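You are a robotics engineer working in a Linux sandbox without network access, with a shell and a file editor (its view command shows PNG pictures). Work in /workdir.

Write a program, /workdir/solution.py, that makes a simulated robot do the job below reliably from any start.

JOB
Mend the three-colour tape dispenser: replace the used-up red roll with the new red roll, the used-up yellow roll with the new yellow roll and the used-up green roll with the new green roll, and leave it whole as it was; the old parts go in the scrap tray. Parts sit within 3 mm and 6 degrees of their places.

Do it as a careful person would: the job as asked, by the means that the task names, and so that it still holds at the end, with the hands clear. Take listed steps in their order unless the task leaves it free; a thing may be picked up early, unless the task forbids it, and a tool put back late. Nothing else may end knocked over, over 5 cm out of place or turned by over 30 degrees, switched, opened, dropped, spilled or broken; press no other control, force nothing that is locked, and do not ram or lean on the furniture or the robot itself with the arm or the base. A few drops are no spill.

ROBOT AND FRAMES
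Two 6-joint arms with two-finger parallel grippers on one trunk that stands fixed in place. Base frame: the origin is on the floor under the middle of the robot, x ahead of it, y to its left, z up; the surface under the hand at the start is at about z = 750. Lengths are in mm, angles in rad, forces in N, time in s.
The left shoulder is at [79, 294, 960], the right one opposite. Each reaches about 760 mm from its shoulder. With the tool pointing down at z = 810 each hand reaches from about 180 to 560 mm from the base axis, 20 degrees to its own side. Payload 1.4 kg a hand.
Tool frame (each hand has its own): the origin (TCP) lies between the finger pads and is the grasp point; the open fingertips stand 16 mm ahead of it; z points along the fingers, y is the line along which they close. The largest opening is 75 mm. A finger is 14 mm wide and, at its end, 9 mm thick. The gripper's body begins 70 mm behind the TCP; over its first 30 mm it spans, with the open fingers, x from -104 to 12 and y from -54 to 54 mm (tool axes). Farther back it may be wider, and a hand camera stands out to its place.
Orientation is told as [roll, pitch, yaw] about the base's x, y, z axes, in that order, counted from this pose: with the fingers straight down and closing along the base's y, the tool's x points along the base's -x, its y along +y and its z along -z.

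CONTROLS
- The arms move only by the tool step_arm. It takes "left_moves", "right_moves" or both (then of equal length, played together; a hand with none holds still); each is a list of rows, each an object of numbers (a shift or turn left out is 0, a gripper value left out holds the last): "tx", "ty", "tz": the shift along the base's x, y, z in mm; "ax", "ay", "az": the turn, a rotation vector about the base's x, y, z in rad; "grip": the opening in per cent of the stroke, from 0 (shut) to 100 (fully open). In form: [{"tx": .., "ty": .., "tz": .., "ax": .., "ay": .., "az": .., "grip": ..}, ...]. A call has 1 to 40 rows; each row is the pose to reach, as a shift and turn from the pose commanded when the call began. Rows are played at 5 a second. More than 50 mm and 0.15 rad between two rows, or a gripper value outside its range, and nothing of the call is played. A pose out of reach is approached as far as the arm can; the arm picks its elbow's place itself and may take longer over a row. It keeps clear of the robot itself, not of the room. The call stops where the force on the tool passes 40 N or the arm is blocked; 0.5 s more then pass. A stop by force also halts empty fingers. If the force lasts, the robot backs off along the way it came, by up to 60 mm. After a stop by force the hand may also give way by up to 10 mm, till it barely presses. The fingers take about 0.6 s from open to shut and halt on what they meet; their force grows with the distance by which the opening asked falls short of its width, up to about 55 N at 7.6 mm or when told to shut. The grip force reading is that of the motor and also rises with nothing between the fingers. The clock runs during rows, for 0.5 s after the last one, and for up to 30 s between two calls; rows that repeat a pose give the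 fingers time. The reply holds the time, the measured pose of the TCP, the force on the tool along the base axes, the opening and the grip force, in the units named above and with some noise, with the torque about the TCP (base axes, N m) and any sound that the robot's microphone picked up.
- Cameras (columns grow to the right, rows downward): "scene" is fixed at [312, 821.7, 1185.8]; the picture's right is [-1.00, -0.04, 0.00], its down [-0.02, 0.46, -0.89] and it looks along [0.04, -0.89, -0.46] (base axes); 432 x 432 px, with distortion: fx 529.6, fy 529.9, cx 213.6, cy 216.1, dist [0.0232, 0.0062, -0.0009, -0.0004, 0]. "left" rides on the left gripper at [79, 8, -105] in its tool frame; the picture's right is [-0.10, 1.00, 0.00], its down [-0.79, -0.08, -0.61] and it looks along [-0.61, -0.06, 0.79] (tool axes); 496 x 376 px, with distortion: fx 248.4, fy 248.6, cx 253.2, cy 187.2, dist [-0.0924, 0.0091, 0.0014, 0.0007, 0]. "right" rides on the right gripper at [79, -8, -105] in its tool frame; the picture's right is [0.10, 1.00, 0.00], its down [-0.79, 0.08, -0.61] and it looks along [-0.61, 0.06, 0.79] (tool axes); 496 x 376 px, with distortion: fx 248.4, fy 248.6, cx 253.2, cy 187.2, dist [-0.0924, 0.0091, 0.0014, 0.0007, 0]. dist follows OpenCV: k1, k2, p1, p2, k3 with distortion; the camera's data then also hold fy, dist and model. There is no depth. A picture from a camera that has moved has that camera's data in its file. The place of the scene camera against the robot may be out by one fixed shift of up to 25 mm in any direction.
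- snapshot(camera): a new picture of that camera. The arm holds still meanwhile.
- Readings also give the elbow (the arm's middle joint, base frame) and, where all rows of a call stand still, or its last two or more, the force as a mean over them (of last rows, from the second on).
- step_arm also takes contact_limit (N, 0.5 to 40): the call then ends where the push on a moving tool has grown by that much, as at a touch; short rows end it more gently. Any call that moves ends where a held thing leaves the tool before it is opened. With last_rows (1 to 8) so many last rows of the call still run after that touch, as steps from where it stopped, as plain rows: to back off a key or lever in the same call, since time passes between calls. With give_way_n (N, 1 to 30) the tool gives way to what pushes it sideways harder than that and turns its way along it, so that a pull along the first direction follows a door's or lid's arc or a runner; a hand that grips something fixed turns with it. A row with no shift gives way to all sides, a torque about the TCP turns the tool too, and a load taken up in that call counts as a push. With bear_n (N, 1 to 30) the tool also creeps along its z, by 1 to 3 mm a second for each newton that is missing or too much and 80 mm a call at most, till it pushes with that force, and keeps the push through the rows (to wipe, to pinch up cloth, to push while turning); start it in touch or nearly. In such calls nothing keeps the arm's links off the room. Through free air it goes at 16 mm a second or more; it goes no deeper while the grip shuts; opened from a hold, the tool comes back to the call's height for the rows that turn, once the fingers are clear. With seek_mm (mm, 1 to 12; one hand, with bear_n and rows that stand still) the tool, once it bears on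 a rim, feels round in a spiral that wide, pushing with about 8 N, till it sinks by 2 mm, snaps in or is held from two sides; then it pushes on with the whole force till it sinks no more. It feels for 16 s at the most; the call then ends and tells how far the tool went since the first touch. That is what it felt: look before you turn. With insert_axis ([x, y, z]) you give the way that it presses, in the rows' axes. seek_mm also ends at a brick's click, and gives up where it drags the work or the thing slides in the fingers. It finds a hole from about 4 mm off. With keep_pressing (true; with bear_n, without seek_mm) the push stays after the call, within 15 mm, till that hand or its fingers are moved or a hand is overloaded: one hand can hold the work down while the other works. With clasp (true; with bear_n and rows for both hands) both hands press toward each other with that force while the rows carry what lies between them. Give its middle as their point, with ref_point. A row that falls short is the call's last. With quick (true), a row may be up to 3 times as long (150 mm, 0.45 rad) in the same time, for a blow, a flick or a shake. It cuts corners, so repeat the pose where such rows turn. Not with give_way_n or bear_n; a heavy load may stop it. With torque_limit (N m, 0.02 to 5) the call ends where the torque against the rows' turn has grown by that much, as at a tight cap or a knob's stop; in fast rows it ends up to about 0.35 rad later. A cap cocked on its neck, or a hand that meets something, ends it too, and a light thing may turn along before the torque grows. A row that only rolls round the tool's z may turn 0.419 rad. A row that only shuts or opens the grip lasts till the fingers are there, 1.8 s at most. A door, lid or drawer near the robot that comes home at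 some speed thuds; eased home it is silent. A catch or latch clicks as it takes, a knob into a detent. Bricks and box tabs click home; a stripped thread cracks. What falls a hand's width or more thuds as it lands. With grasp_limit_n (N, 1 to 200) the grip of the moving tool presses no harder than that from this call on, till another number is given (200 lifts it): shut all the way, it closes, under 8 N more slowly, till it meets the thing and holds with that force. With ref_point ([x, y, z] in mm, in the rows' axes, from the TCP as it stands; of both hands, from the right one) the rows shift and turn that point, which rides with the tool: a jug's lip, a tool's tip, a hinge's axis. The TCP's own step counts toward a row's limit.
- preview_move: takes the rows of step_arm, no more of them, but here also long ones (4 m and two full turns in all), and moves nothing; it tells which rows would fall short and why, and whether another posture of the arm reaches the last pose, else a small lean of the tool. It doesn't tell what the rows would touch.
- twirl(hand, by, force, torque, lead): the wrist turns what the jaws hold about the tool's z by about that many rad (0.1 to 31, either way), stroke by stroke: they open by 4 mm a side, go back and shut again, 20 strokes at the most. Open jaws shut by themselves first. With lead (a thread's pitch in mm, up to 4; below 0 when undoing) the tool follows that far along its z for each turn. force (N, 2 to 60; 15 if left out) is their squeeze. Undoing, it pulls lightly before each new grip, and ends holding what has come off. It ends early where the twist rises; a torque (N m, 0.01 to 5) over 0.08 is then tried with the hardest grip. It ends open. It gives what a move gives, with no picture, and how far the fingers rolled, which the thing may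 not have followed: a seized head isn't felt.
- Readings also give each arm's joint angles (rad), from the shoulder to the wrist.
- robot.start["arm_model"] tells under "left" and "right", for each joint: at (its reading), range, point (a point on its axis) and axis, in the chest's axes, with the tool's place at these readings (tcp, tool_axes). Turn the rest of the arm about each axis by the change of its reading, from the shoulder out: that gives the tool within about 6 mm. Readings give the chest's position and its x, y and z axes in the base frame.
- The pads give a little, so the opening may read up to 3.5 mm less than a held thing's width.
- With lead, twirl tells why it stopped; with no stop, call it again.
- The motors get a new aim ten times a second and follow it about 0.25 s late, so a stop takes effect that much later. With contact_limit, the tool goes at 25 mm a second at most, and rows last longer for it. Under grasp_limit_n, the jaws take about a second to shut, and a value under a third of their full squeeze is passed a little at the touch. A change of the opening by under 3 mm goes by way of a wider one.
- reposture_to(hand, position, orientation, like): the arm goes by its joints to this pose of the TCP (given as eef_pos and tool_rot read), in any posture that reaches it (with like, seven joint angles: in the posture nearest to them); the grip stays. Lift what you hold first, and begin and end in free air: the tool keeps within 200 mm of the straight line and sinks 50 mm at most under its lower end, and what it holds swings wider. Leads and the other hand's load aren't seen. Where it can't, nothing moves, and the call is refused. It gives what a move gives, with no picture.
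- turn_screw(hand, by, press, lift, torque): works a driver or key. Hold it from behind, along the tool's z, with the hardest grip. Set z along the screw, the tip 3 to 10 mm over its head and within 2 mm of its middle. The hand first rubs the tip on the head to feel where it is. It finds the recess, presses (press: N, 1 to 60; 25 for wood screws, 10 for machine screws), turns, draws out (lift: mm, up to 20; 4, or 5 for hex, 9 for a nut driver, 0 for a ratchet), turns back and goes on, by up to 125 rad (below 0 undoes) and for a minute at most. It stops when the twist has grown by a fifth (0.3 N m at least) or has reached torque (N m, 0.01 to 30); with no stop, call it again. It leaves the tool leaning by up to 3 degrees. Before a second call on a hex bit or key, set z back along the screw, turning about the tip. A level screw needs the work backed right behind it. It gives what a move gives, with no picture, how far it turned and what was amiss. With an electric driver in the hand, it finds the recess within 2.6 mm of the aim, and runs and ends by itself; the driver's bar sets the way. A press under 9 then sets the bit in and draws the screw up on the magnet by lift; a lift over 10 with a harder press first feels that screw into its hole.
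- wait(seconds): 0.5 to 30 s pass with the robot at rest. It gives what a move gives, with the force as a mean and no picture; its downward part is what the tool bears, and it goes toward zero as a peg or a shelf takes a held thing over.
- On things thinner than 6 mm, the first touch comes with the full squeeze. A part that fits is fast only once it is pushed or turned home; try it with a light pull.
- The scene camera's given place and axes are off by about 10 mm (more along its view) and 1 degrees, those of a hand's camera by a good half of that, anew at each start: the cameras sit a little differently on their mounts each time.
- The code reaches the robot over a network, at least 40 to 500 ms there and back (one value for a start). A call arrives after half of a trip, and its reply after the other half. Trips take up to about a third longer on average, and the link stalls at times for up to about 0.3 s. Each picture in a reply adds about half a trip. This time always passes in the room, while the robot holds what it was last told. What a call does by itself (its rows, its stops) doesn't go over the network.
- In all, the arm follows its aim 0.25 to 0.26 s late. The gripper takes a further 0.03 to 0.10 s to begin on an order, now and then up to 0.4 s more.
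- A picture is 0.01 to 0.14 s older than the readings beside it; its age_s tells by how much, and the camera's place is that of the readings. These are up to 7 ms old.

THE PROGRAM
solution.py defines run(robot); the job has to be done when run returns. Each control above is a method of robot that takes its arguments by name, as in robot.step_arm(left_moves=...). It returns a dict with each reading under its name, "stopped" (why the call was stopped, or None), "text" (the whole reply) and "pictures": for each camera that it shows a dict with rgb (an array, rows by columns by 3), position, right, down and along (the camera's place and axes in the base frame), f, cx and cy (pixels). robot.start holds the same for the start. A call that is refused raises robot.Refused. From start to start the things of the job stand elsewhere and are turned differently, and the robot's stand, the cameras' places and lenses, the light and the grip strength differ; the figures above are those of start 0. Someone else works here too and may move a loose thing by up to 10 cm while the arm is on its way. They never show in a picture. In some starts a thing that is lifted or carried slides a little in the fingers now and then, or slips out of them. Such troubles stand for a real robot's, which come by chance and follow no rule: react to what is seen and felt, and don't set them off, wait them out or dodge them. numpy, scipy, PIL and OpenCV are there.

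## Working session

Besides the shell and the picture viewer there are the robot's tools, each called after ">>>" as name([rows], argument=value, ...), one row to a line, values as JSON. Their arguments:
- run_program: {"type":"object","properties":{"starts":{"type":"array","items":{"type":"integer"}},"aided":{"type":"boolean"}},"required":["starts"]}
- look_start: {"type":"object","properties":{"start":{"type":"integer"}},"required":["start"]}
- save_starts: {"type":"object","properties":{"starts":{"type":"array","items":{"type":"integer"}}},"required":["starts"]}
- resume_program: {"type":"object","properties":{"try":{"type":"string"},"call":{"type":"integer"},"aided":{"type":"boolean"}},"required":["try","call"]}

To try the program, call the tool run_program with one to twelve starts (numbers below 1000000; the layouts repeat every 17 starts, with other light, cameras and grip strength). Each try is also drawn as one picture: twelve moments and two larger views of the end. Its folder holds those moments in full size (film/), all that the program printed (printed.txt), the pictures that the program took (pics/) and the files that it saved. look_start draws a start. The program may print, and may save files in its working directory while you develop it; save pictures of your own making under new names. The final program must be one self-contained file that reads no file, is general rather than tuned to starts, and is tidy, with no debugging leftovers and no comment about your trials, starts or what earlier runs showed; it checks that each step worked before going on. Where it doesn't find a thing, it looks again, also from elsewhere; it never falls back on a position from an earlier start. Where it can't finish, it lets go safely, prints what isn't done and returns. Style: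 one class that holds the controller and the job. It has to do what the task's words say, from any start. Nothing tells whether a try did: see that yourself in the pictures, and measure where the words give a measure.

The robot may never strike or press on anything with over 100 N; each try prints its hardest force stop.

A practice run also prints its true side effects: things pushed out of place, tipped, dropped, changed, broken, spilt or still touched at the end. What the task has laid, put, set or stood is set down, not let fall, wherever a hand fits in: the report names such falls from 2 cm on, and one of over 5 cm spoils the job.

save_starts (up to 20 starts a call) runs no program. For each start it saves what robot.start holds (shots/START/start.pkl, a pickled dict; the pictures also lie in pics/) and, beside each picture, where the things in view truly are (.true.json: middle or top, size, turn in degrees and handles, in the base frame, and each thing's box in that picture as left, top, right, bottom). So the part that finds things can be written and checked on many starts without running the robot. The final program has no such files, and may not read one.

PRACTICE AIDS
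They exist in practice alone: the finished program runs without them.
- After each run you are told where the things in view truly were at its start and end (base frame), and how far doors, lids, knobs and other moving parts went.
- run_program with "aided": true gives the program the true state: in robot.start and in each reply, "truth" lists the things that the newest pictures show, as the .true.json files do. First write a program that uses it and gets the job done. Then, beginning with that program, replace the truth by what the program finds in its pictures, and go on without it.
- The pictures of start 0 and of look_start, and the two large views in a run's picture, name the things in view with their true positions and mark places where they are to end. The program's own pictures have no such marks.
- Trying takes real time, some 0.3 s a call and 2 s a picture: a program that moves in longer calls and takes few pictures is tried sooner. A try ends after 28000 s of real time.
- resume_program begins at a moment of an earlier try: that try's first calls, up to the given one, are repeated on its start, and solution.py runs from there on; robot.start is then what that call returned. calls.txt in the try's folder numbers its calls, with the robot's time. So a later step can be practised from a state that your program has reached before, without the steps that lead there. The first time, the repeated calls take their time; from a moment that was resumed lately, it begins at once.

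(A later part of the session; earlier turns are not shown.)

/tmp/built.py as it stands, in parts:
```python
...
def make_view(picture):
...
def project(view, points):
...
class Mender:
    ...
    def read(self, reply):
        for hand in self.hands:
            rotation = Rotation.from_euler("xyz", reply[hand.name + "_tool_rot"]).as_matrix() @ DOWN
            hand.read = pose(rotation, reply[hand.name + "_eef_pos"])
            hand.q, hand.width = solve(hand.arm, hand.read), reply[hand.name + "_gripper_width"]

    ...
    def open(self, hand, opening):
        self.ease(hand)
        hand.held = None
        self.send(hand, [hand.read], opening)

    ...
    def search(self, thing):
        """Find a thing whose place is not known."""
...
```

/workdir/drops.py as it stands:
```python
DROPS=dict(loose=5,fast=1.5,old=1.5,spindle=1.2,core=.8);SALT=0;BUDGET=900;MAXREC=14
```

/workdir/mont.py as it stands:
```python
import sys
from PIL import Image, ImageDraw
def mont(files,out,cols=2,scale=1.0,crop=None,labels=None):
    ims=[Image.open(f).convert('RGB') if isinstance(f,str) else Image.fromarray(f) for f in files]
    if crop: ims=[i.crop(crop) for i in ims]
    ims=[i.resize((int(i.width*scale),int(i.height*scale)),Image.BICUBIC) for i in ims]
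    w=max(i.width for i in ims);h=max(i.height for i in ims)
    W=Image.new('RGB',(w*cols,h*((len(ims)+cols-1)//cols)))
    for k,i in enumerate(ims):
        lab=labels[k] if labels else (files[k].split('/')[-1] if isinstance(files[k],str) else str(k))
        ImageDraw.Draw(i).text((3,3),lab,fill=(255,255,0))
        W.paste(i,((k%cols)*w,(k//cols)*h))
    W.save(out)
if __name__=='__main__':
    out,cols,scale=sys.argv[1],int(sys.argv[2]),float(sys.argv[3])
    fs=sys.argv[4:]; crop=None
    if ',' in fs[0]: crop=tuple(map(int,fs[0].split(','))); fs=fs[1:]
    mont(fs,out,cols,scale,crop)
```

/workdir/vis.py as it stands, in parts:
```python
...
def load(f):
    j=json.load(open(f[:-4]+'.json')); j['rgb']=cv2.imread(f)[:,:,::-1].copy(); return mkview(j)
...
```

```bash
cd /workdir; cat > V <<'EOF'
#!/usr/bin/env python3
# V run start:call ... -> v/m.jpg : crops round the fits of saved looks
import sys,glob,numpy as np,cv2,pickle
from mont import mont
from dev import make_view,project
r=int(sys.argv[1]);ims=[];labs=[];full=False;cols=4
for a in sys.argv[2:]:
    if a=='full': full=True;continue
    if ':' in a: s,a=a.split(':')
    f=glob.glob(f'/workdir/runs/{r:03d}_start{s}/dbg/{int(a):03d}_*.jpg')
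    if not f: print('missing',s,a);continue
    im=cv2.imread(f[0])[...,::-1]
    if full: im=cv2.resize(im,None,fx=.62,fy=.62,interpolation=cv2.INTER_AREA)
    else:
        d=pickle.load(open(f[0][:-3]+'pkl','rb'));v=make_view(d['picture'])
        c=project(v,d['fits'][-1][0][:3,3])*2 if d['fits'] else np.array([496,300.])
        c=np.clip(c,[190,170],[802,582]).astype(int);im=im[c[1]-170:c[1]+170,c[0]-190:c[0]+190]
    ims.append(np.ascontiguousarray(im));labs.append(f'{s}:{a}')
mont(ims,'/workdir/v/m.jpg',3 if full else 5,1.0,labels=labs)
EOF
chmod +x V; ./V 27 full 44:377 663 674 31:79 32:673 686; grep -E "^\[(663|674) " runs/027_start44/log.txt | cut -c1-170;  grep -E "^\[(79) " runs/027_start31/log.txt | cut -c1-170;  grep -E "^\[(67[0-3]) " runs/027_start32/log.txt | cut -c1-170
```

```text
[663 t1233]   learn left v663 0.93/143 miss [-1.3 -0.1 -1.7] [-0.4  1.3 -1. ] 
[663 t1233]   measure v663 0.62/96 [464.7  -0.6 766.7] ax[ -1 -99 -11] off [ 0.7 -0.6 -0.3] 6.5deg
[663 t1233]   spot v663 used-up green roll none [464.2 -11.9 758.5] ax[   1 -100    1] sp None 0.53/83 paint 0.96
[663 t1233] RECOVER the used-up green roll is not where it was
[663 t1233]   truth [('ribbed spindle', [366.0, -12.0, 774.0], 176), ('green roll', [366.0, -12.0, 759.0], 0), ('used-up red roll', [263.0, 73.0, 771.0], 90), ('used-up y
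[674 t1254]   measure v674 0.60/94 [465.5  -0.6 766.2] ax[  0 -99 -13] off [0.5 4.5 3.3] 3.1deg
[674 t1254]   spot v674 used-up green roll none [465.3  -9.9 759. ] ax[  0 100  -1] sp None 0.59/93 paint 0.95
[674 t1254] RECOVER the used-up green roll is not where it was
[674 t1254]   truth [('ribbed spindle', [366.0, -12.0, 774.0], 176), ('green roll', [366.0, -12.0, 759.0], 0), ('used-up red roll', [263.0, 73.0, 771.0], 90), ('used-up y
[79 t180]   measure v79 0.59/95 [ 402.2 -295.7  763.6] ax[  1   0 100] off [1.1 0.1 1.2] 0.8deg
[79 t180]   state v79 new red roll 15.0->15.0 0.59/95 paint 0.79 (was 0.59 0.79)
[79 t180]   spot v79 new red roll none [ 402.1 -295.3  763.9] ax[  2   1 100] sp 15.0 0.59/94 paint 0.78
[79 t180] RECOVER the new red roll is not where it was
[79 t180]   truth [('ribbed spindle', [418.0, -298.0, 778.0], 178), ('red roll', [418.0, -298.0, 763.0], 0), ('yellow roll', [486.0, -375.0, 759.0], 0), ('green roll', [5
[670 t1608]   settle left 0 calls err [ 3.  -1.4  0.3] 0.3deg True
[672 t1615]   settle right 0 calls err [-0.7  0.2  7.2] 0.4deg True
[673 t1615]   learn right v673 0.88/127 miss [ 3.7 -0.6  0.2] [0.3 0.2 0.3] 
[673 t1615]   measure v673 0.51/81 [438.6  23.5 759.2] ax[  0   0 100] off [ 3.3 -1.1 -1.9] 8.0deg
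[673 t1615]   spot v673 new green roll none [438.5  23.7 759.2] ax[  0   0 100] sp 15.0 0.51/80 paint 0.89
[673 t1615] RECOVER the new green roll is not where it was
[673 t1615]   truth [('ribbed spindle', [480.0, -145.0, 773.0], 23), ('ribbed spindle', [432.0, 20.0, 774.0], 174), ('red roll', [480.0, -145.0, 773.0], 157), ('green rol
```

View /workdir/v/m.jpg

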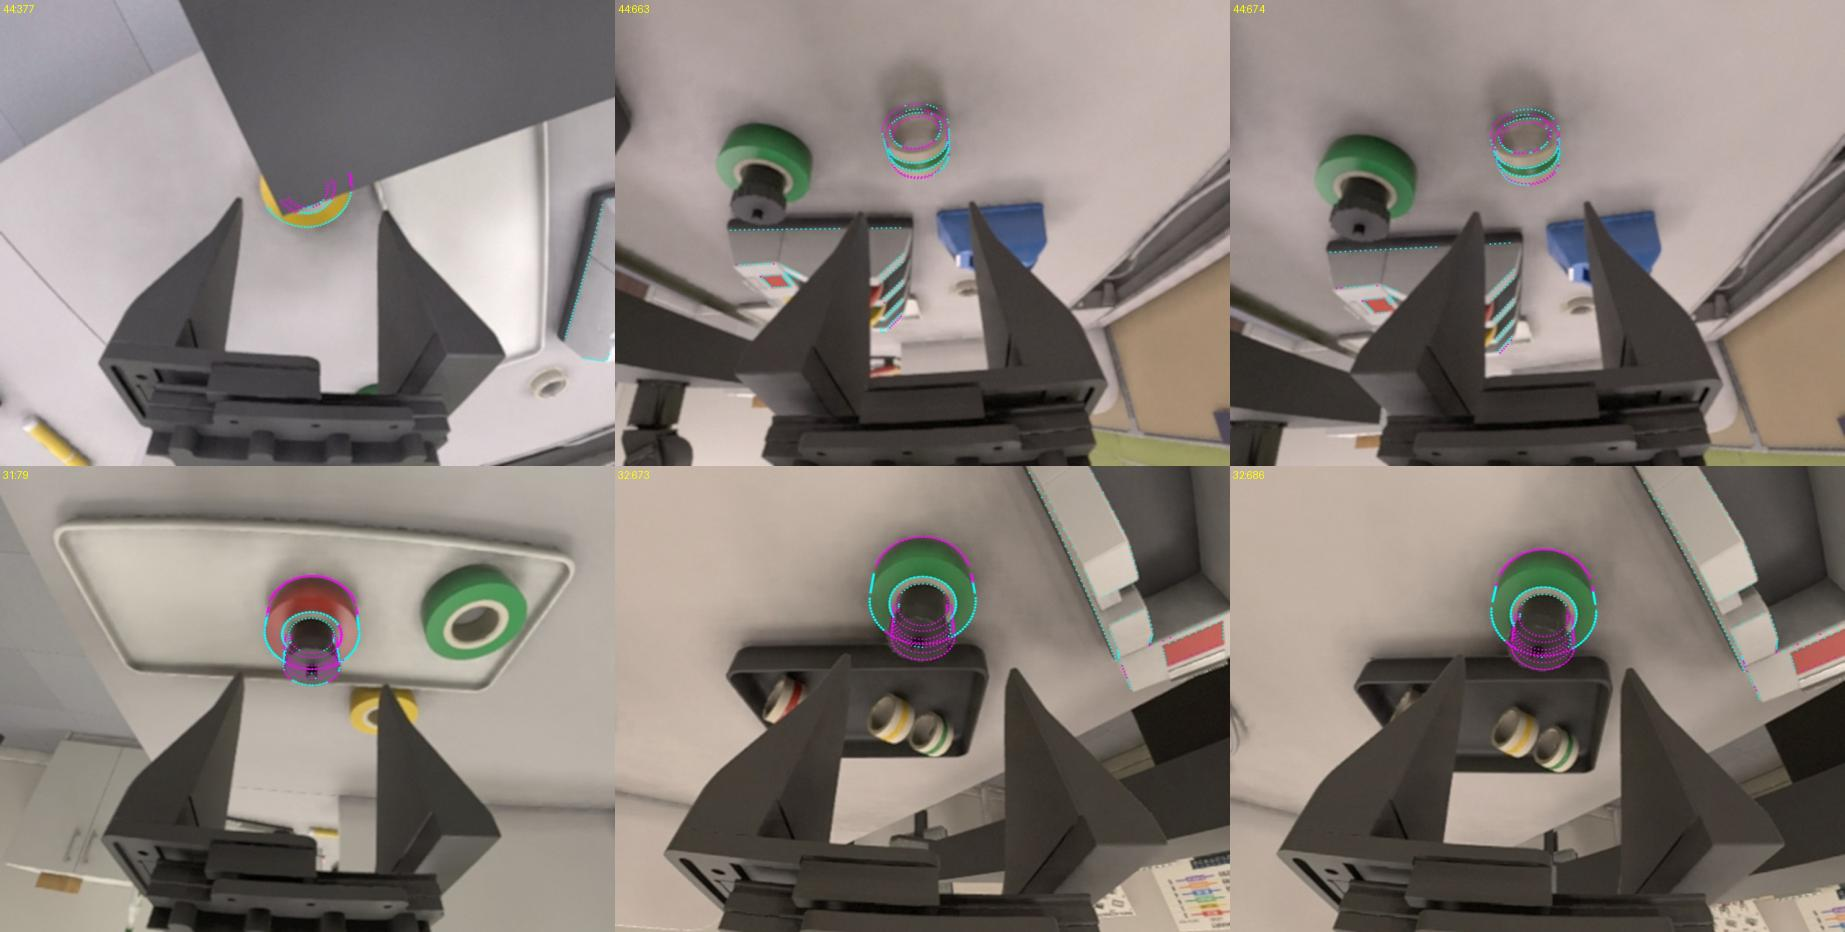

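```bash
cd /workdir; grep -E "^\[(2[6-9]|3[0-9]|4[7-9]|5[0-8]) " runs/027_start28/log.txt | grep -v "cam \|truth" | cut -c1-150; grep -E "^\[(47[0-9]|48[01]) " runs/027_start44/log.txt | cut -c1-250; grep -E "^\[(58[0-9]) " runs/027_start32/log.txt | cut -c1-150;  ./V 27 28:32 39 50 58 44:472 29:343 345 32:581; ls runs/027_start28/dbg | head -30 | grep jpg | tr '\n' ' '
```

```text
[26 t65]   learn left v0 0.90/400 miss [-2.1 14.2 -5.4] [0.4 1.7 1.6] 
[26 t65]   learn left v17 0.89/432 miss [ 0.5 -1.4  2.8] [0.3 1.  0.1] 
[26 t65]   learn left v19 0.99/539 miss [ 3.6 -0.8  2. ] [ 0.2 -0.1  0.3] 
[26 t65]   learn left v21 0.89/422 miss [ 0.4 -1.6  4.6] [-0.2 -0.6  0.2] 
[26 t65]   learn left v24 0.89/416 miss [0.5 2.2 0.2] [-0.3  0.1  0.4] 
[26 t65]   learn left v26 0.90/279 miss [-2.3  2.6 -5.3] [ 0.3  0.7 -0.1] 
[26 t65] dispenser [495.5  76.  792.9] ax[ -8 100   0] [498.  85. 795.] tray [452.  335.6 750. ] ax[81 59  0] [444. 344. 762.]
[26 t65] red [ 389.1 -259.8  756. ] [ 403. -249.  763.]
[26 t65] yellow [ 623.  -109.   757.4] [625. -92. 759.]
[26 t65] green [405.3 -91.3 757.7] [409. -80. 759.]
[26 t65] == share_work new red roll
[26 t65]   keeper left
[26 t65] == draw_spindle red
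[26 t65] == pick right new red roll
[27 t83]   settle right 0 calls err [ 3.3 -1.7  1.9] 0.7deg True
[28 t83]   measure v28 0.89/175 [ 387.6 -256.6  761. ] ax[  1   1 100] off [-1.5  3.2  5. ] 1.0deg
[29 t89]   settle right 0 calls err [-1.6  0.5  4.8] 0.7deg True
[30 t89]   measure v30 0.94/183 [ 390.1 -256.7  761.1] ax[ -1   0 100] off [ 2.4 -0.   0.1] 0.4deg
[32 t92]   measure v32 0.91/178 [ 389.9 -257.9  761.1] ax[ -1   0 100] off [-0.2 -1.2 -0. ] 0.4deg
[36 t99]   approach right to 0 err [0.8 0.  0.3] q3 2.05
[36 t99]   settle right 0 calls err [0.8 0.  0.3] 0.3deg True
[37 t101]   shut right for 54.0 w 51.9 True other moved 
[39 t103]   state v39 new red roll None->None 0.26/45 paint 0.14 (was 0.26 0.14)
[39 t103]   held new red roll 0.10/18 [ 4.6 -2.5 11.6] ax[  -7   -1 -100] was [-1.4 -0.  11.3] ax[-15   0 -99] w 48.8 sp None
[39 t103] == set_aside right
[47 t118]   learn right v47 0.92/322 miss [-3.9 -2.1 -5.7] [-0.6  0.6  0.1] 
[47 t118]   spot v47 new red roll FOUND [ 389.3 -261.1  763.9] ax[  0   1 100] sp None 0.85/164 paint 0.96
[47 t118] == pick right new red roll
[48 t125]   settle right 0 calls err [1.7 0.4 2.9] 0.9deg True
[49 t125]   measure v49 0.90/175 [ 387.9 -258.1  764.2] ax[ -1   0 100] off [-1.5  2.9  0.3] 0.4deg
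[51 t128]   measure v51 0.91/178 [ 387.8 -258.3  764.2] ax[ -1   0 100] off [-0.1 -0.1 -0.1] 0.4deg
[55 t135]   approach right to 0 err [ 0.3  0.2 -0.9] q3 2.06
[55 t135]   settle right 0 calls err [ 0.3  0.2 -0.9] 0.2deg True
[56 t137]   shut right for 54.0 w 53.0 True other moved 
[58 t139]   held new red roll 0.83/145 [ 0.2  0.2 20.5] ax[-16  -3 -99] was [-0.6 -0.   9.9] ax[-16   0 -99] w 53.1 sp None
[58 t139] == set_aside right
[470 t876]   approach left to 1 err [-1.7 -0.4 -0.7] q3 1.72
[472 t878] == seat yellow
[472 t878] == pick left new yellow roll
[474 t880]   learn left v474 0.85/283 miss [ 0.2 -0.1 -0.7] [-0.   0.9 -0.1] 
[474 t880]   measure v474 0.96/154 [370.3 -21.2 757.8] ax[  2   1 100] off [ 0.3 -0.8 -0.6] 1.5deg
[478 t888]   approach left to 0 err [-0.4 -0.3  6.7] q3 1.55
[481 t891]   settle left 3 calls err [-1.3 -1.6  5.2] 0.8deg False
[481 t891] RECOVER the left hand does not get hold of the new yellow roll
[481 t891]   truth [('ribbed spindle', [367.0, -16.0, 774.0], 176), ('yellow roll', [366.0, -16.0, 759.0], 0), ('green roll', [439.0, -454.0, 759.0], 0), ('used-up red roll', [263.0, 73.0, 771.0], 90), ('used-up yellow roll', [274.0, 124.0, 771.0], 9
[581 t1432]   settle left 0 calls err [-0.6  2.7  0.2] 0.8deg True
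[582 t1432]   learn left v582 0.94/234 miss [ 0.5 -0.3  1.2] [0.3 0.5 0.1] 
[586 t1438]   approach left to 0 err [ 0.6 -2.1  6.4] q3 1.18
[589 t1442]   settle left 3 calls err [ 1.2 -1.7  5.3] 0.5deg False
[589 t1442] RECOVER the left hand does not get hold of the used-up green roll
[589 t1442]   truth [('ribbed spindle', [480.0, -145.0, 773.0], 23), ('red roll', [480.0, -145.0, 773.0], 157), ('green roll', [501.0, -44.0, 759.0], 
missing 28 50
missing 44 472
missing 29 345
missing 32 581
000_l.jpg 000_r.jpg 004_r.jpg 007_r.jpg 010_r.jpg 013_r.jpg 015_r.jpg 017_l.jpg 019_l.jpg 021_l.jpg 024_l.jpg 026_l.jpg 028_r.jpg 030_r.jpg 032_r.jpg 
```

```bash
cd /workdir; ./V 27 full 28:32 39 51 58 44:474 32:582 29:343 29:345 29:346; ./C 27:28 33 40; ./C 27:28 52 58
```

```text
missing 29 345
33 t95 r3 [  1.   -3.3 -19.7] gNone | L [299.4 397.6 990.1] F[ 0 -1  0] w75.2 R [ 406.2 -247.3  803.4] F[0 0 1] w68.1 
34 t96 r2 [ -2.7  -0.9 -13.2] gNone | L [299.4 397.6 990.1] F[-1 -1  0] w75.2 R [ 402.6 -247.7  789.9] F[ 0 -1  1] w68.1 
35 t98 r2 [ 0.9 -0.5 -7.8] gNone | L [299.4 397.6 990.1] F[ 0 -1  0] w75.2 R [ 403.9 -249.8  782. ] F[0 0 0] w68.1 
36 t99 r2 [-0.4  1.6 -5.9] gNone | L [299.4 397.7 990.1] F[-1  0  0] w75.2 R [ 404.4 -248.1  776.4] F[0 0 0] w68.1 
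37 t101 r1 [0. 0. 0.] g0 | L [299.4 397.7 990.1] F[ 0 -1 -1] w75.2 R [ 403.3 -249.4  775.1] F[-2  0  1] w51.9 
38 t103 r6 [-0.3 -0.1 50.3] gNone | L [299.4 397.5 990.3] F[ 0  0 -1] w75.2 R [ 399.4 -247.3  821.8] F[0 0 0] w48.8 
39 snapshot []
40 t107 r13 [111.5 161.    9.1] gNone | L [299.4 397.5 990.3] F[1 0 0] w75.2 R [ 401.  -246.9  825.2] F[ 1  0 -1] w0.3 stopped in row 1 (right hand): the held thing left the tool; the commanded pose is now the measured one
52 t131 r3 [ -1.7   2.2 -22.3] gNone | L [299.4 397.6 990.3] F[0 0 1] w75.2 R [ 400.  -249.3  803. ] F[1 0 1] w67.7 
53 t132 r2 [ -0.8   0.  -12.5] gNone | L [299.4 397.5 990.3] F[0 0 0] w75.2 R [ 398.1 -248.6  791.1] F[1 1 1] w67.7 
54 t134 r2 [ 1.1 -0.7 -8.6] gNone | L [299.4 397.5 990.3] F[0 0 0] w75.2 R [ 399.8 -248.1  782.5] F[ 2 -1  1] w67.7 
55 t135 r2 [-0.6 -1.2 -6. ] gNone | L [299.4 397.5 990.3] F[0 0 0] w75.2 R [ 399.5 -249.1  775.6] F[0 0 0] w67.7 
56 t137 r1 [0. 0. 0.] g0 | L [299.4 397.5 990.4] F[0 0 0] w75.2 R [ 398.9 -249.5  774.3] F[-1  0  0] w53.0 
57 t139 r5 [ 0.1  0.  49.8] gNone | L [299.4 397.5 990.4] F[1 0 0] w75.2 R [ 395.4 -250.2  819.9] F[ 0  0 -2] w53.1 
58 snapshot []
```

View /workdir/v/m.jpg

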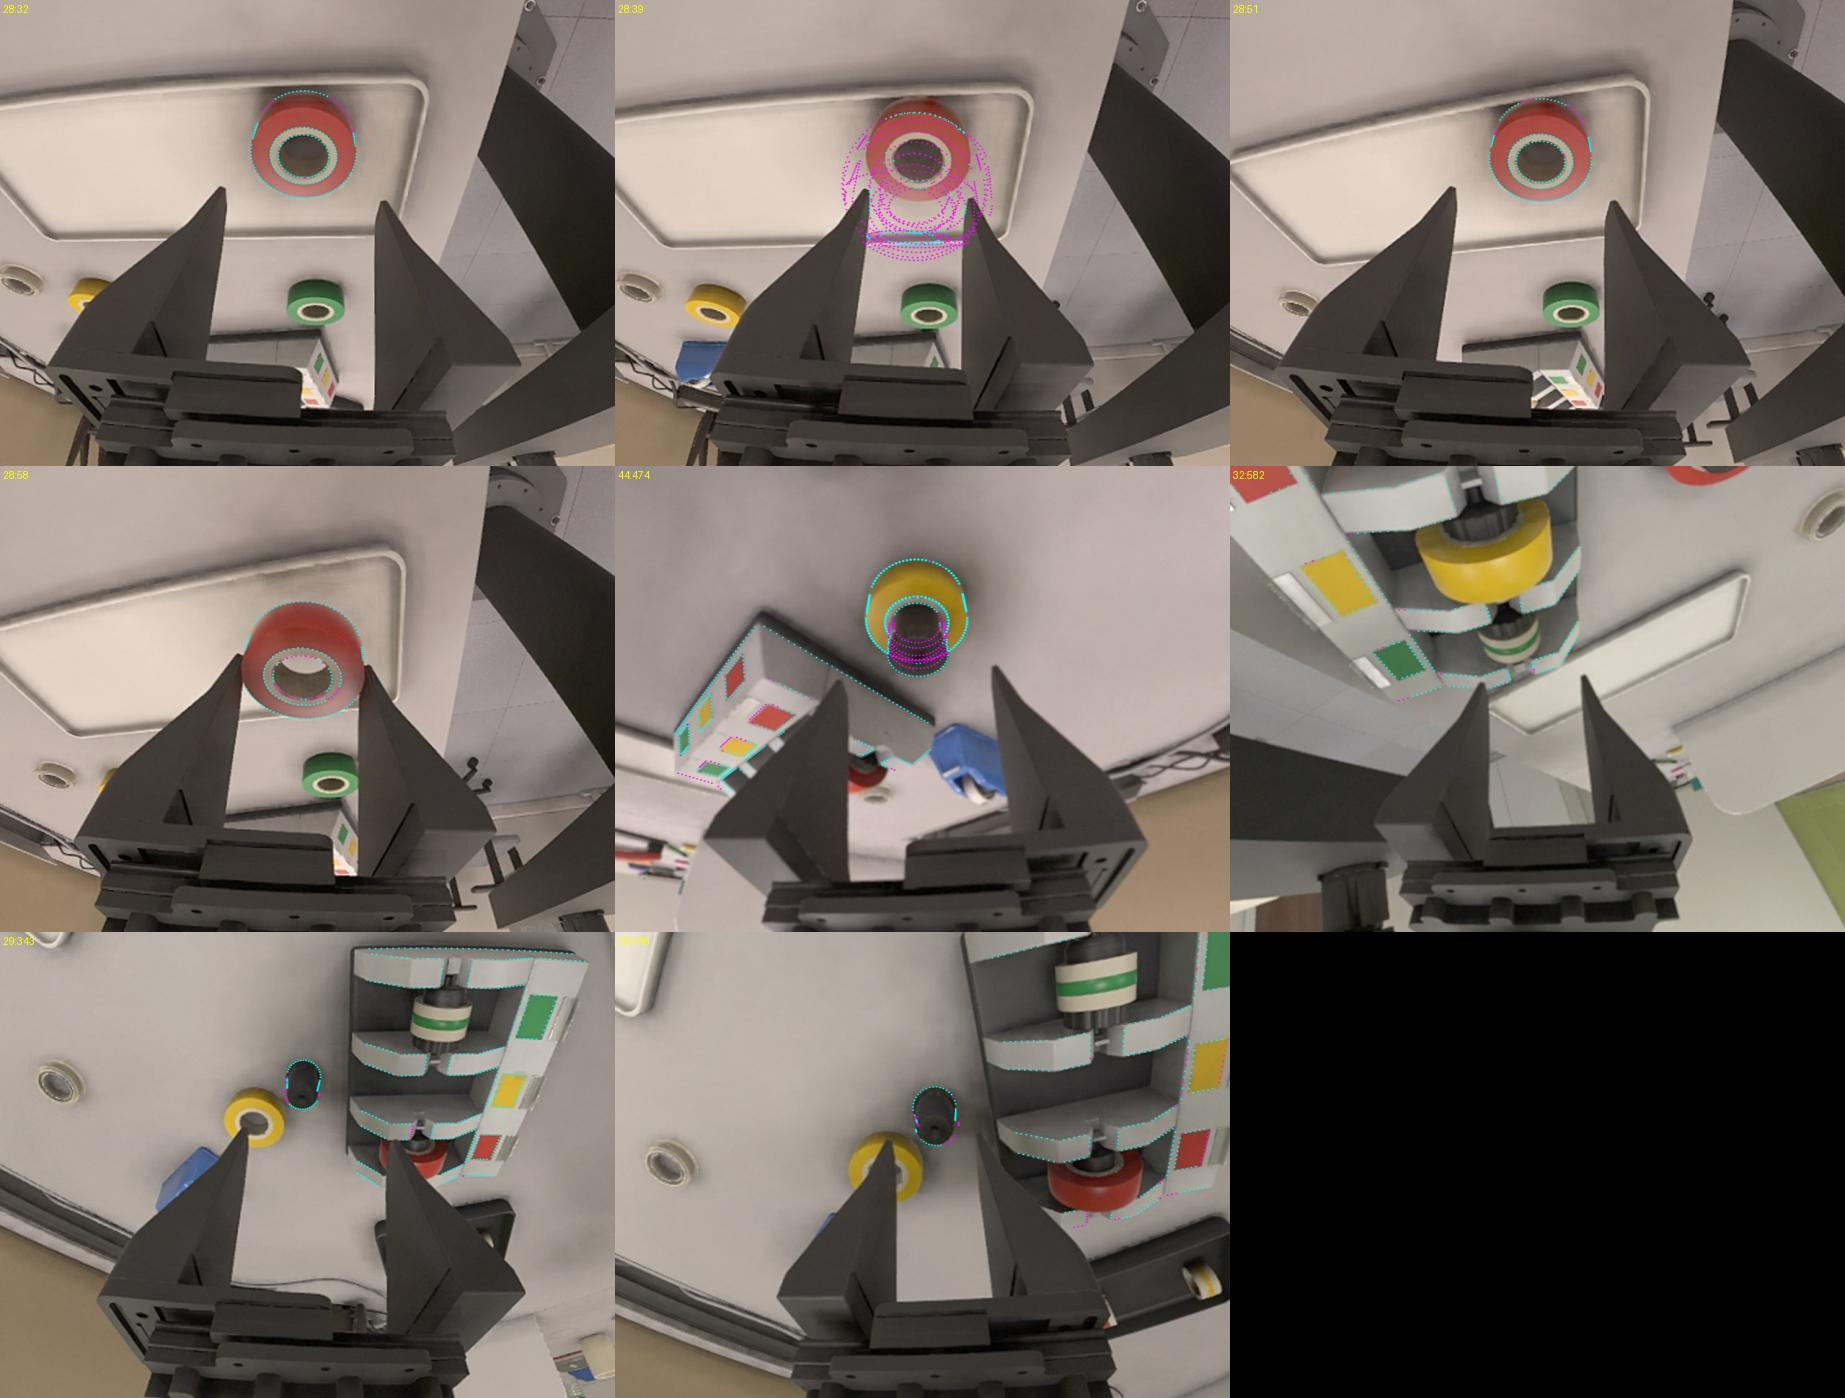

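```bash
cd /workdir; ./V 27 28:125 179 211 214 228 231 44:168 171 224 227 240 243 279 282 28:209; ./C 27:44 475 481; ./C 27:32 583 589
```

```text
missing 44 282
475 t884 l3 [ -1.7   1.3 -25.8] gNone | L [365.6 -16.4 798.5] F[-1  0  0] w68.7 R [ 305.6 -394.4  993. ] F[ 0 -1  0] w47.2 
476 t886 l3 [  0.8   1.5 -14.2] gNone | L [367.2 -15.  784.1] F[0 0 0] w68.7 R [ 305.6 -394.3  993. ] F[ 0  0 -1] w47.2 
477 t887 l2 [-0.7  0.1 -7.8] gNone | L [366.9 -14.6 777.5] F[-1  0  1] w68.7 R [ 305.6 -394.4  993. ] F[ 1 -1  0] w47.2 
478 t888 l2 [-0.4 -0.4 -7.2] gNone | L [366.1 -15.2 777. ] F[-1  2  4] w68.7 R [ 305.6 -394.4  993. ] F[0 0 0] w47.2 
479 t889 l3 [ 0.4  0.2 -6.7] gNone | L [365.5 -16.5 776.7] F[0 2 8] w68.6 R [ 305.6 -394.3  993. ] F[0 1 0] w47.2 
480 t890 l3 [ 1.   1.5 -6.4] gNone | L [367.  -15.2 775.8] F[-2  3  8] w68.6 R [ 305.6 -394.4  993. ] F[0 0 0] w47.2 
481 t891 l2 [-0.5  0.2 -5.5] gNone | L [365.2 -16.5 775.5] F[-4  6 11] w68.6 R [ 305.6 -394.4  993. ] F[0 0 0] w47.2 
583 t1434 l3 [ -0.5   0.9 -20.4] gNone | L [ 341.  -179.   837.6] F[ 0 -3  0] w48.0 R [ 293.7 -397.6  992.5] F[ 1 -1  0] w66.9 
584 t1436 l3 [  1.5   0.3 -15.1] gNone | L [ 342.1 -178.2  822. ] F[-3  3  0] w48.0 R [ 293.6 -397.6  992.5] F[0 0 1] w66.9 
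585 t1437 l2 [ 0.4 -0.6 -7.5] gNone | L [ 342.8 -179.8  816.3] F[0 0 1] w48.0 R [ 293.6 -397.5  992.5] F[1 1 1] w66.9 
586 t1438 l2 [-0.3  1.  -7.9] gNone | L [ 343.1 -180.9  814.9] F[0 1 4] w48.3 R [ 293.6 -397.5  992.5] F[1 0 1] w66.9 
587 t1440 l3 [-0.6  2.1 -6.5] gNone | L [ 343.  -181.   814.5] F[0 1 7] w48.3 R [ 293.6 -397.5  992.5] F[0 0 0] w66.9 
588 t1441 l3 [-0.5  2.2 -6.1] gNone | L [ 342.3 -180.9  814.1] F[-4  5  6] w48.3 R [ 293.6 -397.5  992.5] F[2 0 0] w66.9 
589 t1442 l3 [ 0.2  2.1 -5.7] gNone | L [ 343.7 -180.5  813.8] F[0 0 8] w48.3 R [ 293.5 -397.6  992.5] F[0 0 0] w66.9 
```

View /workdir/v/m.jpg

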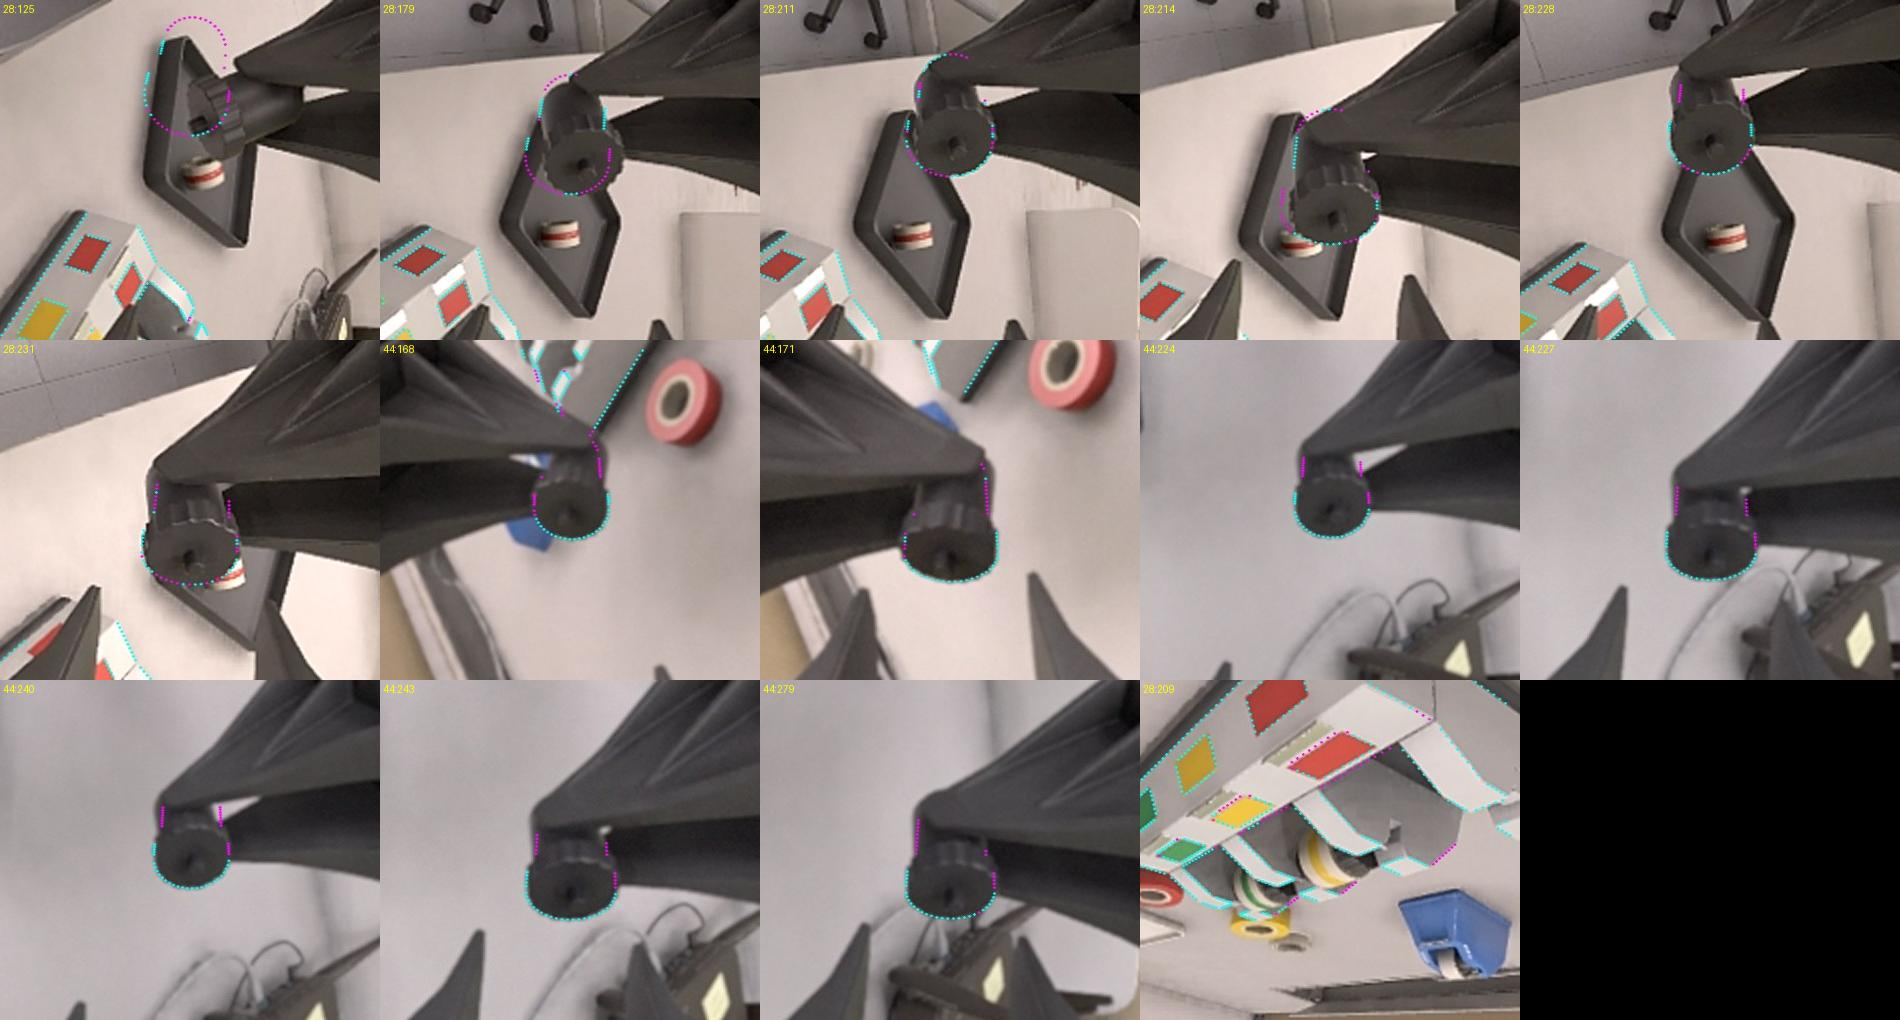

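```bash
cd /workdir; f(){ awk -v a=$2 -v b=$3 '{n=substr($1,2)+0} n>=a&&n<=b' runs/027_start$1/log.txt | grep -v "  learn\|0 calls\|truth" | sed -E 's/ +/ /g' | cut -c1-175; }; f 31 268 330; echo; f 31 338 376; echo; f 29 488 512
```

```text
[268 t538] measure v268 0.97/138 [333.8 25.6 906.9] ax[-33 -37 87] off [ 0.5 -0.5 -0.7] 0.9deg
[272 t543] approach right to 0 err [-0.3 1.4 1.8] q3 2.02
[273 t544] !! step_arm None ['heard: snap']
[274 t545] settle right 2 calls err [0.9 1.5 1. ] 0.3deg True
[276 t548] held new yellow roll 0.79/116 [ 0.4 -0.1 2. ] ax[ 96 0 -29] was [ 0.6 -0. 1.8] ax[ 96 0 -28] w 52.2 sp 0
[276 t548] == seat yellow
[281 t562] held new yellow roll 0.70/103 [ 0.4 -0.1 1.9] ax[ 95 0 -30] was [ 0.4 -0.1 2. ] ax[ 96 0 -29] w 52.2 sp 0
[283 t566] approach left to 38 err [ 0.5 -1. 3.2] q3 0.90
[284 t566] held new yellow roll 0.66/96 [ 0.3 -0.1 2.1] ax[ 95 -1 -31] was [ 0.4 -0.1 1.9] ax[ 95 0 -30] w 52.2 sp 0
[290 t575] approach left to 14 err [0.3 0.9 5.1] q3 0.99
[290 t575] RECOVER the new yellow roll is caught on an edge
[294 t581] holds [('new yellow roll', 52.2), (None, 23.2)]
[294 t581] == seat yellow
[296 t582] held new yellow roll 0.70/103 [ 0.4 -0.1 1.8] ax[ 95 -1 -30] was [ 0.3 -0.1 2.1] ax[ 95 0 -31] w 52.2 sp 0
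[298 t586] approach left to 38 err [0. 0. 6.8] q3 0.91
[299 t586] held new yellow roll 0.65/95 [ 0.3 -0.1 1.9] ax[ 95 -1 -31] was [ 0.4 -0.1 1.8] ax[ 95 0 -30] w 52.2 sp 0
[305 t595] approach left to 14 err [ 1. -1.6 6.8] q3 1.00
[305 t595] RECOVER the new yellow roll is caught on an edge
[310 t602] holds [('new yellow roll', 52.2), (None, 35.3)]
[310 t602] == seat yellow
[312 t603] held new yellow roll 0.69/101 [ 0.3 -0.1 2. ] ax[ 95 0 -30] was [ 0.3 -0.1 1.9] ax[ 95 0 -31] w 52.2 sp 0
[314 t609] approach left to 38 err [ 0.9 -2. 4.5] q3 0.94
[315 t609] held new yellow roll 0.65/95 [ 0.3 -0.1 2.1] ax[ 95 -1 -30] was [ 0.3 -0.1 2. ] ax[ 95 0 -30] w 52.2 sp 0
[321 t618] approach left to 14 err [-0.5 0. -3.5] q3 1.02
[325 t622] approach left to 0 err [-1.8 -1. 5.4] q3 1.04
[329 t626] == inspect new yellow roll
[329 t626] measure v329 0.69/62 [463.7 -22.9 795.4] ax[-53 85 3] off [-1. 1.1 0.5] 1.5deg
[330 t632] == share_work new green roll
[330 t632] keeper left
[330 t632] == draw_spindle green
[330 t632] == pick right new green roll

[340 t651] approach right to 0 err [ 0.9 -0.1 5.3] q3 1.51
[343 t654] settle right 3 calls err [1. 0.6 3.5] 0.6deg False
[344 t656] shut right for 54.0 w 52.6 True other moved 
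[347 t659] state v347 new green roll None->None 0.80/134 paint 0.73 (was 0.80 0.73)
[347 t659] held new green roll 0.80/134 [-1.4 0.1 15.6] ax[-24 5 -97] was [ 0.2 -0. 13.8] ax[-26 0 -97] w 52.6 sp None
[347 t659] == set_aside right
[350 t667] held new green roll 0.74/125 [-1.3 0.1 15.6] ax[-24 4 -97] was [-1.4 0.1 15.6] ax[-24 0 -97] w 52.6 sp None
[350 t667] == put_down right
[354 t673] approach right to 1 err [-0.2 -0.2 0.8] q3 2.35
[356 t676] == pick left used-up green roll
[363 t691] approach left to 0 err [ 0.3 0.9 -1.3] q3 1.20
[365 t693] settle left 2 calls err [-0.4 0.4 -1. ] 0.2deg True
[366 t695] shut left for 34.0 w 33.2 True other moved 
[368 t697] held used-up green roll 0.69/72 [0.5 0.3 5.8] ax[ 83 -5 -56] was [2. 0. 5.5] ax[ 82 0 -57] w 33.2 sp 0
[368 t697] meeting None
[368 t697] == set_aside left
[370 t704] held used-up green roll 0.73/74 [0.1 0.3 6.3] ax[ 83 -4 -55] was [0.5 0.3 5.8] ax[ 83 0 -56] w 33.2 sp 0
[370 t704] == put_down left
[374 t712] approach left to 1 err [ 0.4 -0.8 2.6] q3 2.01
[376 t715] RECOVER the fingers do not fit round the collar of the spindle of the green roll

[488 t972] held new green roll 0.71/102 [-0.8 0.1 11.1] ax[-22 -1 -98] was [ 1. 0. 11.5] ax[-26 0 -97] w 53.0 sp 0
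[488 t972] == hand_over right
[488 t972] meeting ('[400. 110. 905.] ax[-43 -25 87]', 'room 4.8 body 5.4 grip', '[-0.5 -0. 9.2] ax[ 92 0 -39]', 'q', array([0.9, 0.6, 1.5, 0.5, 1.9, 0.8]), array([0.1, 0.5, 1
[488 t972] == meet right
[490 t981] held new green roll 0.76/107 [-0.7 0.1 11.2] ax[-23 -1 -97] was [-0.8 0.1 11.1] ax[-22 0 -98] w 53.0 sp 0
[492 t987] measure v492 0.95/37 [397.6 107.2 902.3] ax[-42 -25 87] off [-2.3 0.6 -2.5] 0.1deg
[494 t991] approach left to 26 err [ 0.4 -0.3 -0.8] q3 1.82
[495 t991] measure v495 0.00/0 [397.6 107.2 902.3] ax[-42 -25 87] off [ 0. 0. -0.] 0.0deg
[499 t997] approach left to 0 err [-0.1 -0.8 -1.1] q3 1.89
[500 t999] shut left for 54.0 w 52.4 True other moved [-0.5 0.3 -0.2]
[503 t1002] held new green roll 0.67/87 [ 1.7 -0.6 3.5] ax[ 90 4 -43] was [1.3 0. 7.9] ax[ 92 0 -39] w 52.4 sp 0
[503 t1002] == push_home new green roll
[503 t1002] meeting None
[503 t1002] == set_aside left
[506 t1018] held new green roll 0.68/104 [ 0.4 -0. 3.7] ax[ 92 -2 -39] was [ 1.7 -0.6 3.5] ax[ 90 0 -43] w 52.4 sp 0
[506 t1018] == put_down left
[510 t1027] approach left to 1 err [ 1. -0.1 0. ] q3 1.70
[512 t1030] RECOVER the spindle in the new green roll is out of reach
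```

```bash
cd /workdir; ./C 27:31 282 291 | cut -c1-75; grep -h -A9 "== hand_over" runs/027_start*/log.txt | grep measure | awk '{print $4,$5}' | tr '\n' ' ' | cut -c1-1500; ./V 27 full 29:492 495 28:270 273 44:315 318
```

```text
282 t565 l2 [  2.1  -5.8 -13.1] gNone | L [480.4 -43.4 848.8] F[-5  4 -1] w
283 t566 l1 [ 1.5 -1.9 -2.8] gNone | L [482.4 -46.2 849.3] F[-2  3 -1] w52.
284 snapshot []
285 t570 l1 [-1.7  0.9 -8.1] gNone | L [479.8 -44.4 836.2] F[ 6 -5 -2] w52.
286 t571 l1 [ 1.5 -0.7  0.2] gNone | L [480.7 -46.5 838.2] F[ 4 -2  0] w52.
287 t572 l1 [ 0.7  1.4 -5.2] gNone | L [482.4 -45.3 833.9] F[ 1 -2  0] w52.
288 t573 l1 [-1.   0.1 -5. ] gNone | L [480.  -45.9 829.7] F[ 2 -2  0] w52.
289 t574 l1 [ 1.5  0.7 -6.8] gNone | L [481.8 -45.  828.5] F[ 4 -3  2] w52.
290 t575 l1 [-0.3 -0.2 -6.6] gNone | L [481.8 -44.2 827.1] F[-1  2  2] w52.
291 t576 l3 [0. 0. 0.] gNone | L [481.9 -44.1 827.1] F[-1  1  2] w52.2 R [ 
v125 0.39/22 v133 0.39/22 v148 0.74/55 v179 0.41/24 v184 0.49/25 v211 0.58/31 v228 0.57/26 v270 1.00/47 v403 0.98/45 v128 0.93/142 v131 0.83/136 v282 1.00/38 v298 0.88/147 v301 0.92/153 v492 0.95/37 v117 0.92/141 v436 0.81/42 v587 0.86/50 v590 0.52/16 v99 0.94/44 v246 0.94/44 v476 0.88/157 v109 0.85/46 v112 0.62/18 v166 0.73/36 v169 0.60/9 v471 0.96/44 v474 0.00/0 v520 0.96/45 v523 1.00/18 v127 0.92/49 v249 0.82/41 v252 0.78/39 v289 0.95/41 v428 0.74/34 v111 0.93/37 v114 0.00/0 v244 0.98/43 v247 0.00/0 v299 0.96/52 v318 0.95/163 v497 0.95/53 v500 0.00/0 v563 0.96/49 v566 0.00/0 v599 0.89/151 v602 0.82/135 v168 0.59/27 v171 0.66/31 v185 0.78/47 v188 0.79/49 v224 0.60/28 v227 0.62/29 v240 0.57/28 v243 0.66/29 v276 0.70/31 v279 0.61/28 v315 0.86/19 v318 0.00/0 v501 0.84/128 v504 0.78/125 v612 0.76/105 v764 0.88/133 v767 0.80/128 
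```

View /workdir/v/m.jpg

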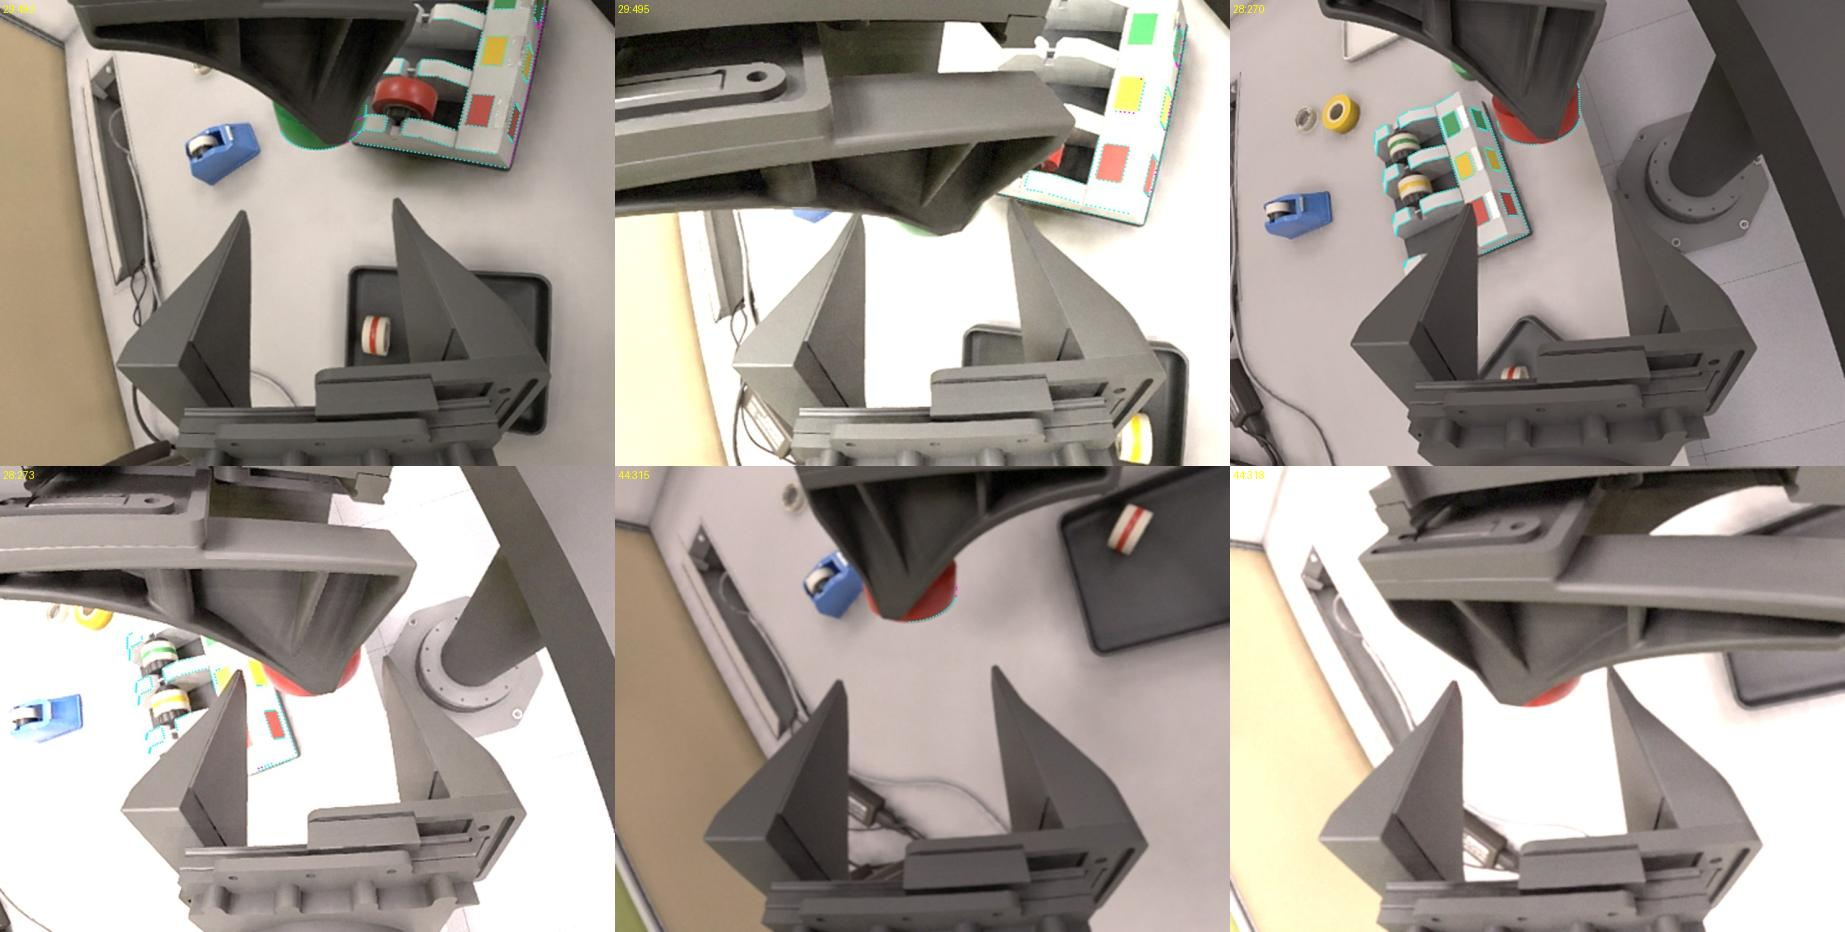

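```bash
cd /workdir; cat > t_ho.py <<'EOF'
import glob,re,sys,numpy as np,collections
np.set_printoptions(precision=1,suppress=True,linewidth=200)
V=lambda s:np.array(s.split(),float)
res=collections.defaultdict(list)
for d in sorted(sum([glob.glob(f'runs/{int(r):03d}_start*') for r in sys.argv[1:]],[])):
    L=open(d+'/log.txt').read().split('\n')
    for i,l in enumerate(L):
        if '== hand_over' not in l: continue
        ms=[];shut=False
        for k in L[i+1:i+30]:
            if 'RECOVER' in k or ('==' in k and 'meet' not in k): break
            m=re.search(r'measure v\d+ (\S+)/(\d+).*off \[(.*?)\]',k)
            if m: ms.append((int(m.group(2)),V(m.group(3))))
            shut|='shut' in k
            m=re.search(r'held (\S+) .*?\[(.*?)\] ax\[(.*?)\] was \[(.*?)\] ax\[(.*?)\]',k)
            if m and shut:
                a=V(m.group(5));kind=m.group(1)+(' end' if abs(a[2])>68 else ' 113' if a[0]<0 else ' -67')
                res[kind].append((*(V(m.group(2))-V(m.group(4)))[[0,2]],V(m.group(2))[2],ms[0][0],ms[-1][0],d[5:]+k[:5]));break
for k,r in res.items():
    a=np.array([x[:5] for x in r]);print(k,len(a),'dx dz depth n1 n2')
    for p in(0,10,50,90,100): print('   ',p,np.percentile(a,p,axis=0))
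EOF
python3 t_ho.py 23 24 25 27
```

```text
new 113 15 dx dz depth n1 n2
    0 [ -2.3  -1.9   5.7 124.  123. ]
    10 [ -1.9  -1.6   5.9 130.  126.2]
    50 [  0.5   0.1   7.8 136.  137. ]
    90 [  1.4   1.5  10.5 141.  146. ]
    100 [  3.5   8.9  16.8 142.  148. ]
new -67 61 dx dz depth n1 n2
    0 [-2.5 -6.6  1.7 19.   0. ]
    10 [-1.4 -4.8  3.6 26.   0. ]
    50 [ 0.2 -2.5  6.7 42.   0. ]
    90 [ 1.6 -0.7 10.7 50.  18. ]
    100 [ 2.8  5.6 26.6 56.  24. ]
spindle 113 2 dx dz depth n1 n2
    0 [-3.   0.4 12.2 47.  42. ]
    10 [-2.7  0.6 12.4 47.1 42.7]
    50 [-1.6  1.4 13.  47.5 45.5]
    90 [-0.5  2.3 13.6 47.9 48.3]
    100 [-0.2  2.5 13.8 48.  49. ]
spindle end 5 dx dz depth n1 n2
    0 [-1.6 -3.2 24.9 22.  17. ]
    10 [-0.6 -2.3 26.  23.6 19.8]
    50 [ 2.5  1.7 27.9 27.  28. ]
    90 [ 3.7  2.9 30.2 37.  35.8]
    100 [ 3.9  3.3 30.4 41.  39. ]
new end 5 dx dz depth n1 n2
    0 [ -3.7  -1.1  10.  105.   94. ]
    10 [ -2.4  -0.5  10.9 121.8 110.4]
    50 [ -0.4   0.7  12.3 151.  147. ]
    90 [  0.    1.7  12.7 160.6 153.6]
    100 [  0.3   2.   12.9 163.  154. ]
used-up end 1 dx dz depth n1 n2
    0 [ 3.1 12.1 20.8 75.  78. ]
    10 [ 3.1 12.1 20.8 75.  78. ]
    50 [ 3.1 12.1 20.8 75.  78. ]
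    90 [ 3.1 12.1 20.8 75.  78. ]
    100 [ 3.1 12.1 20.8 75.  78. ]
```

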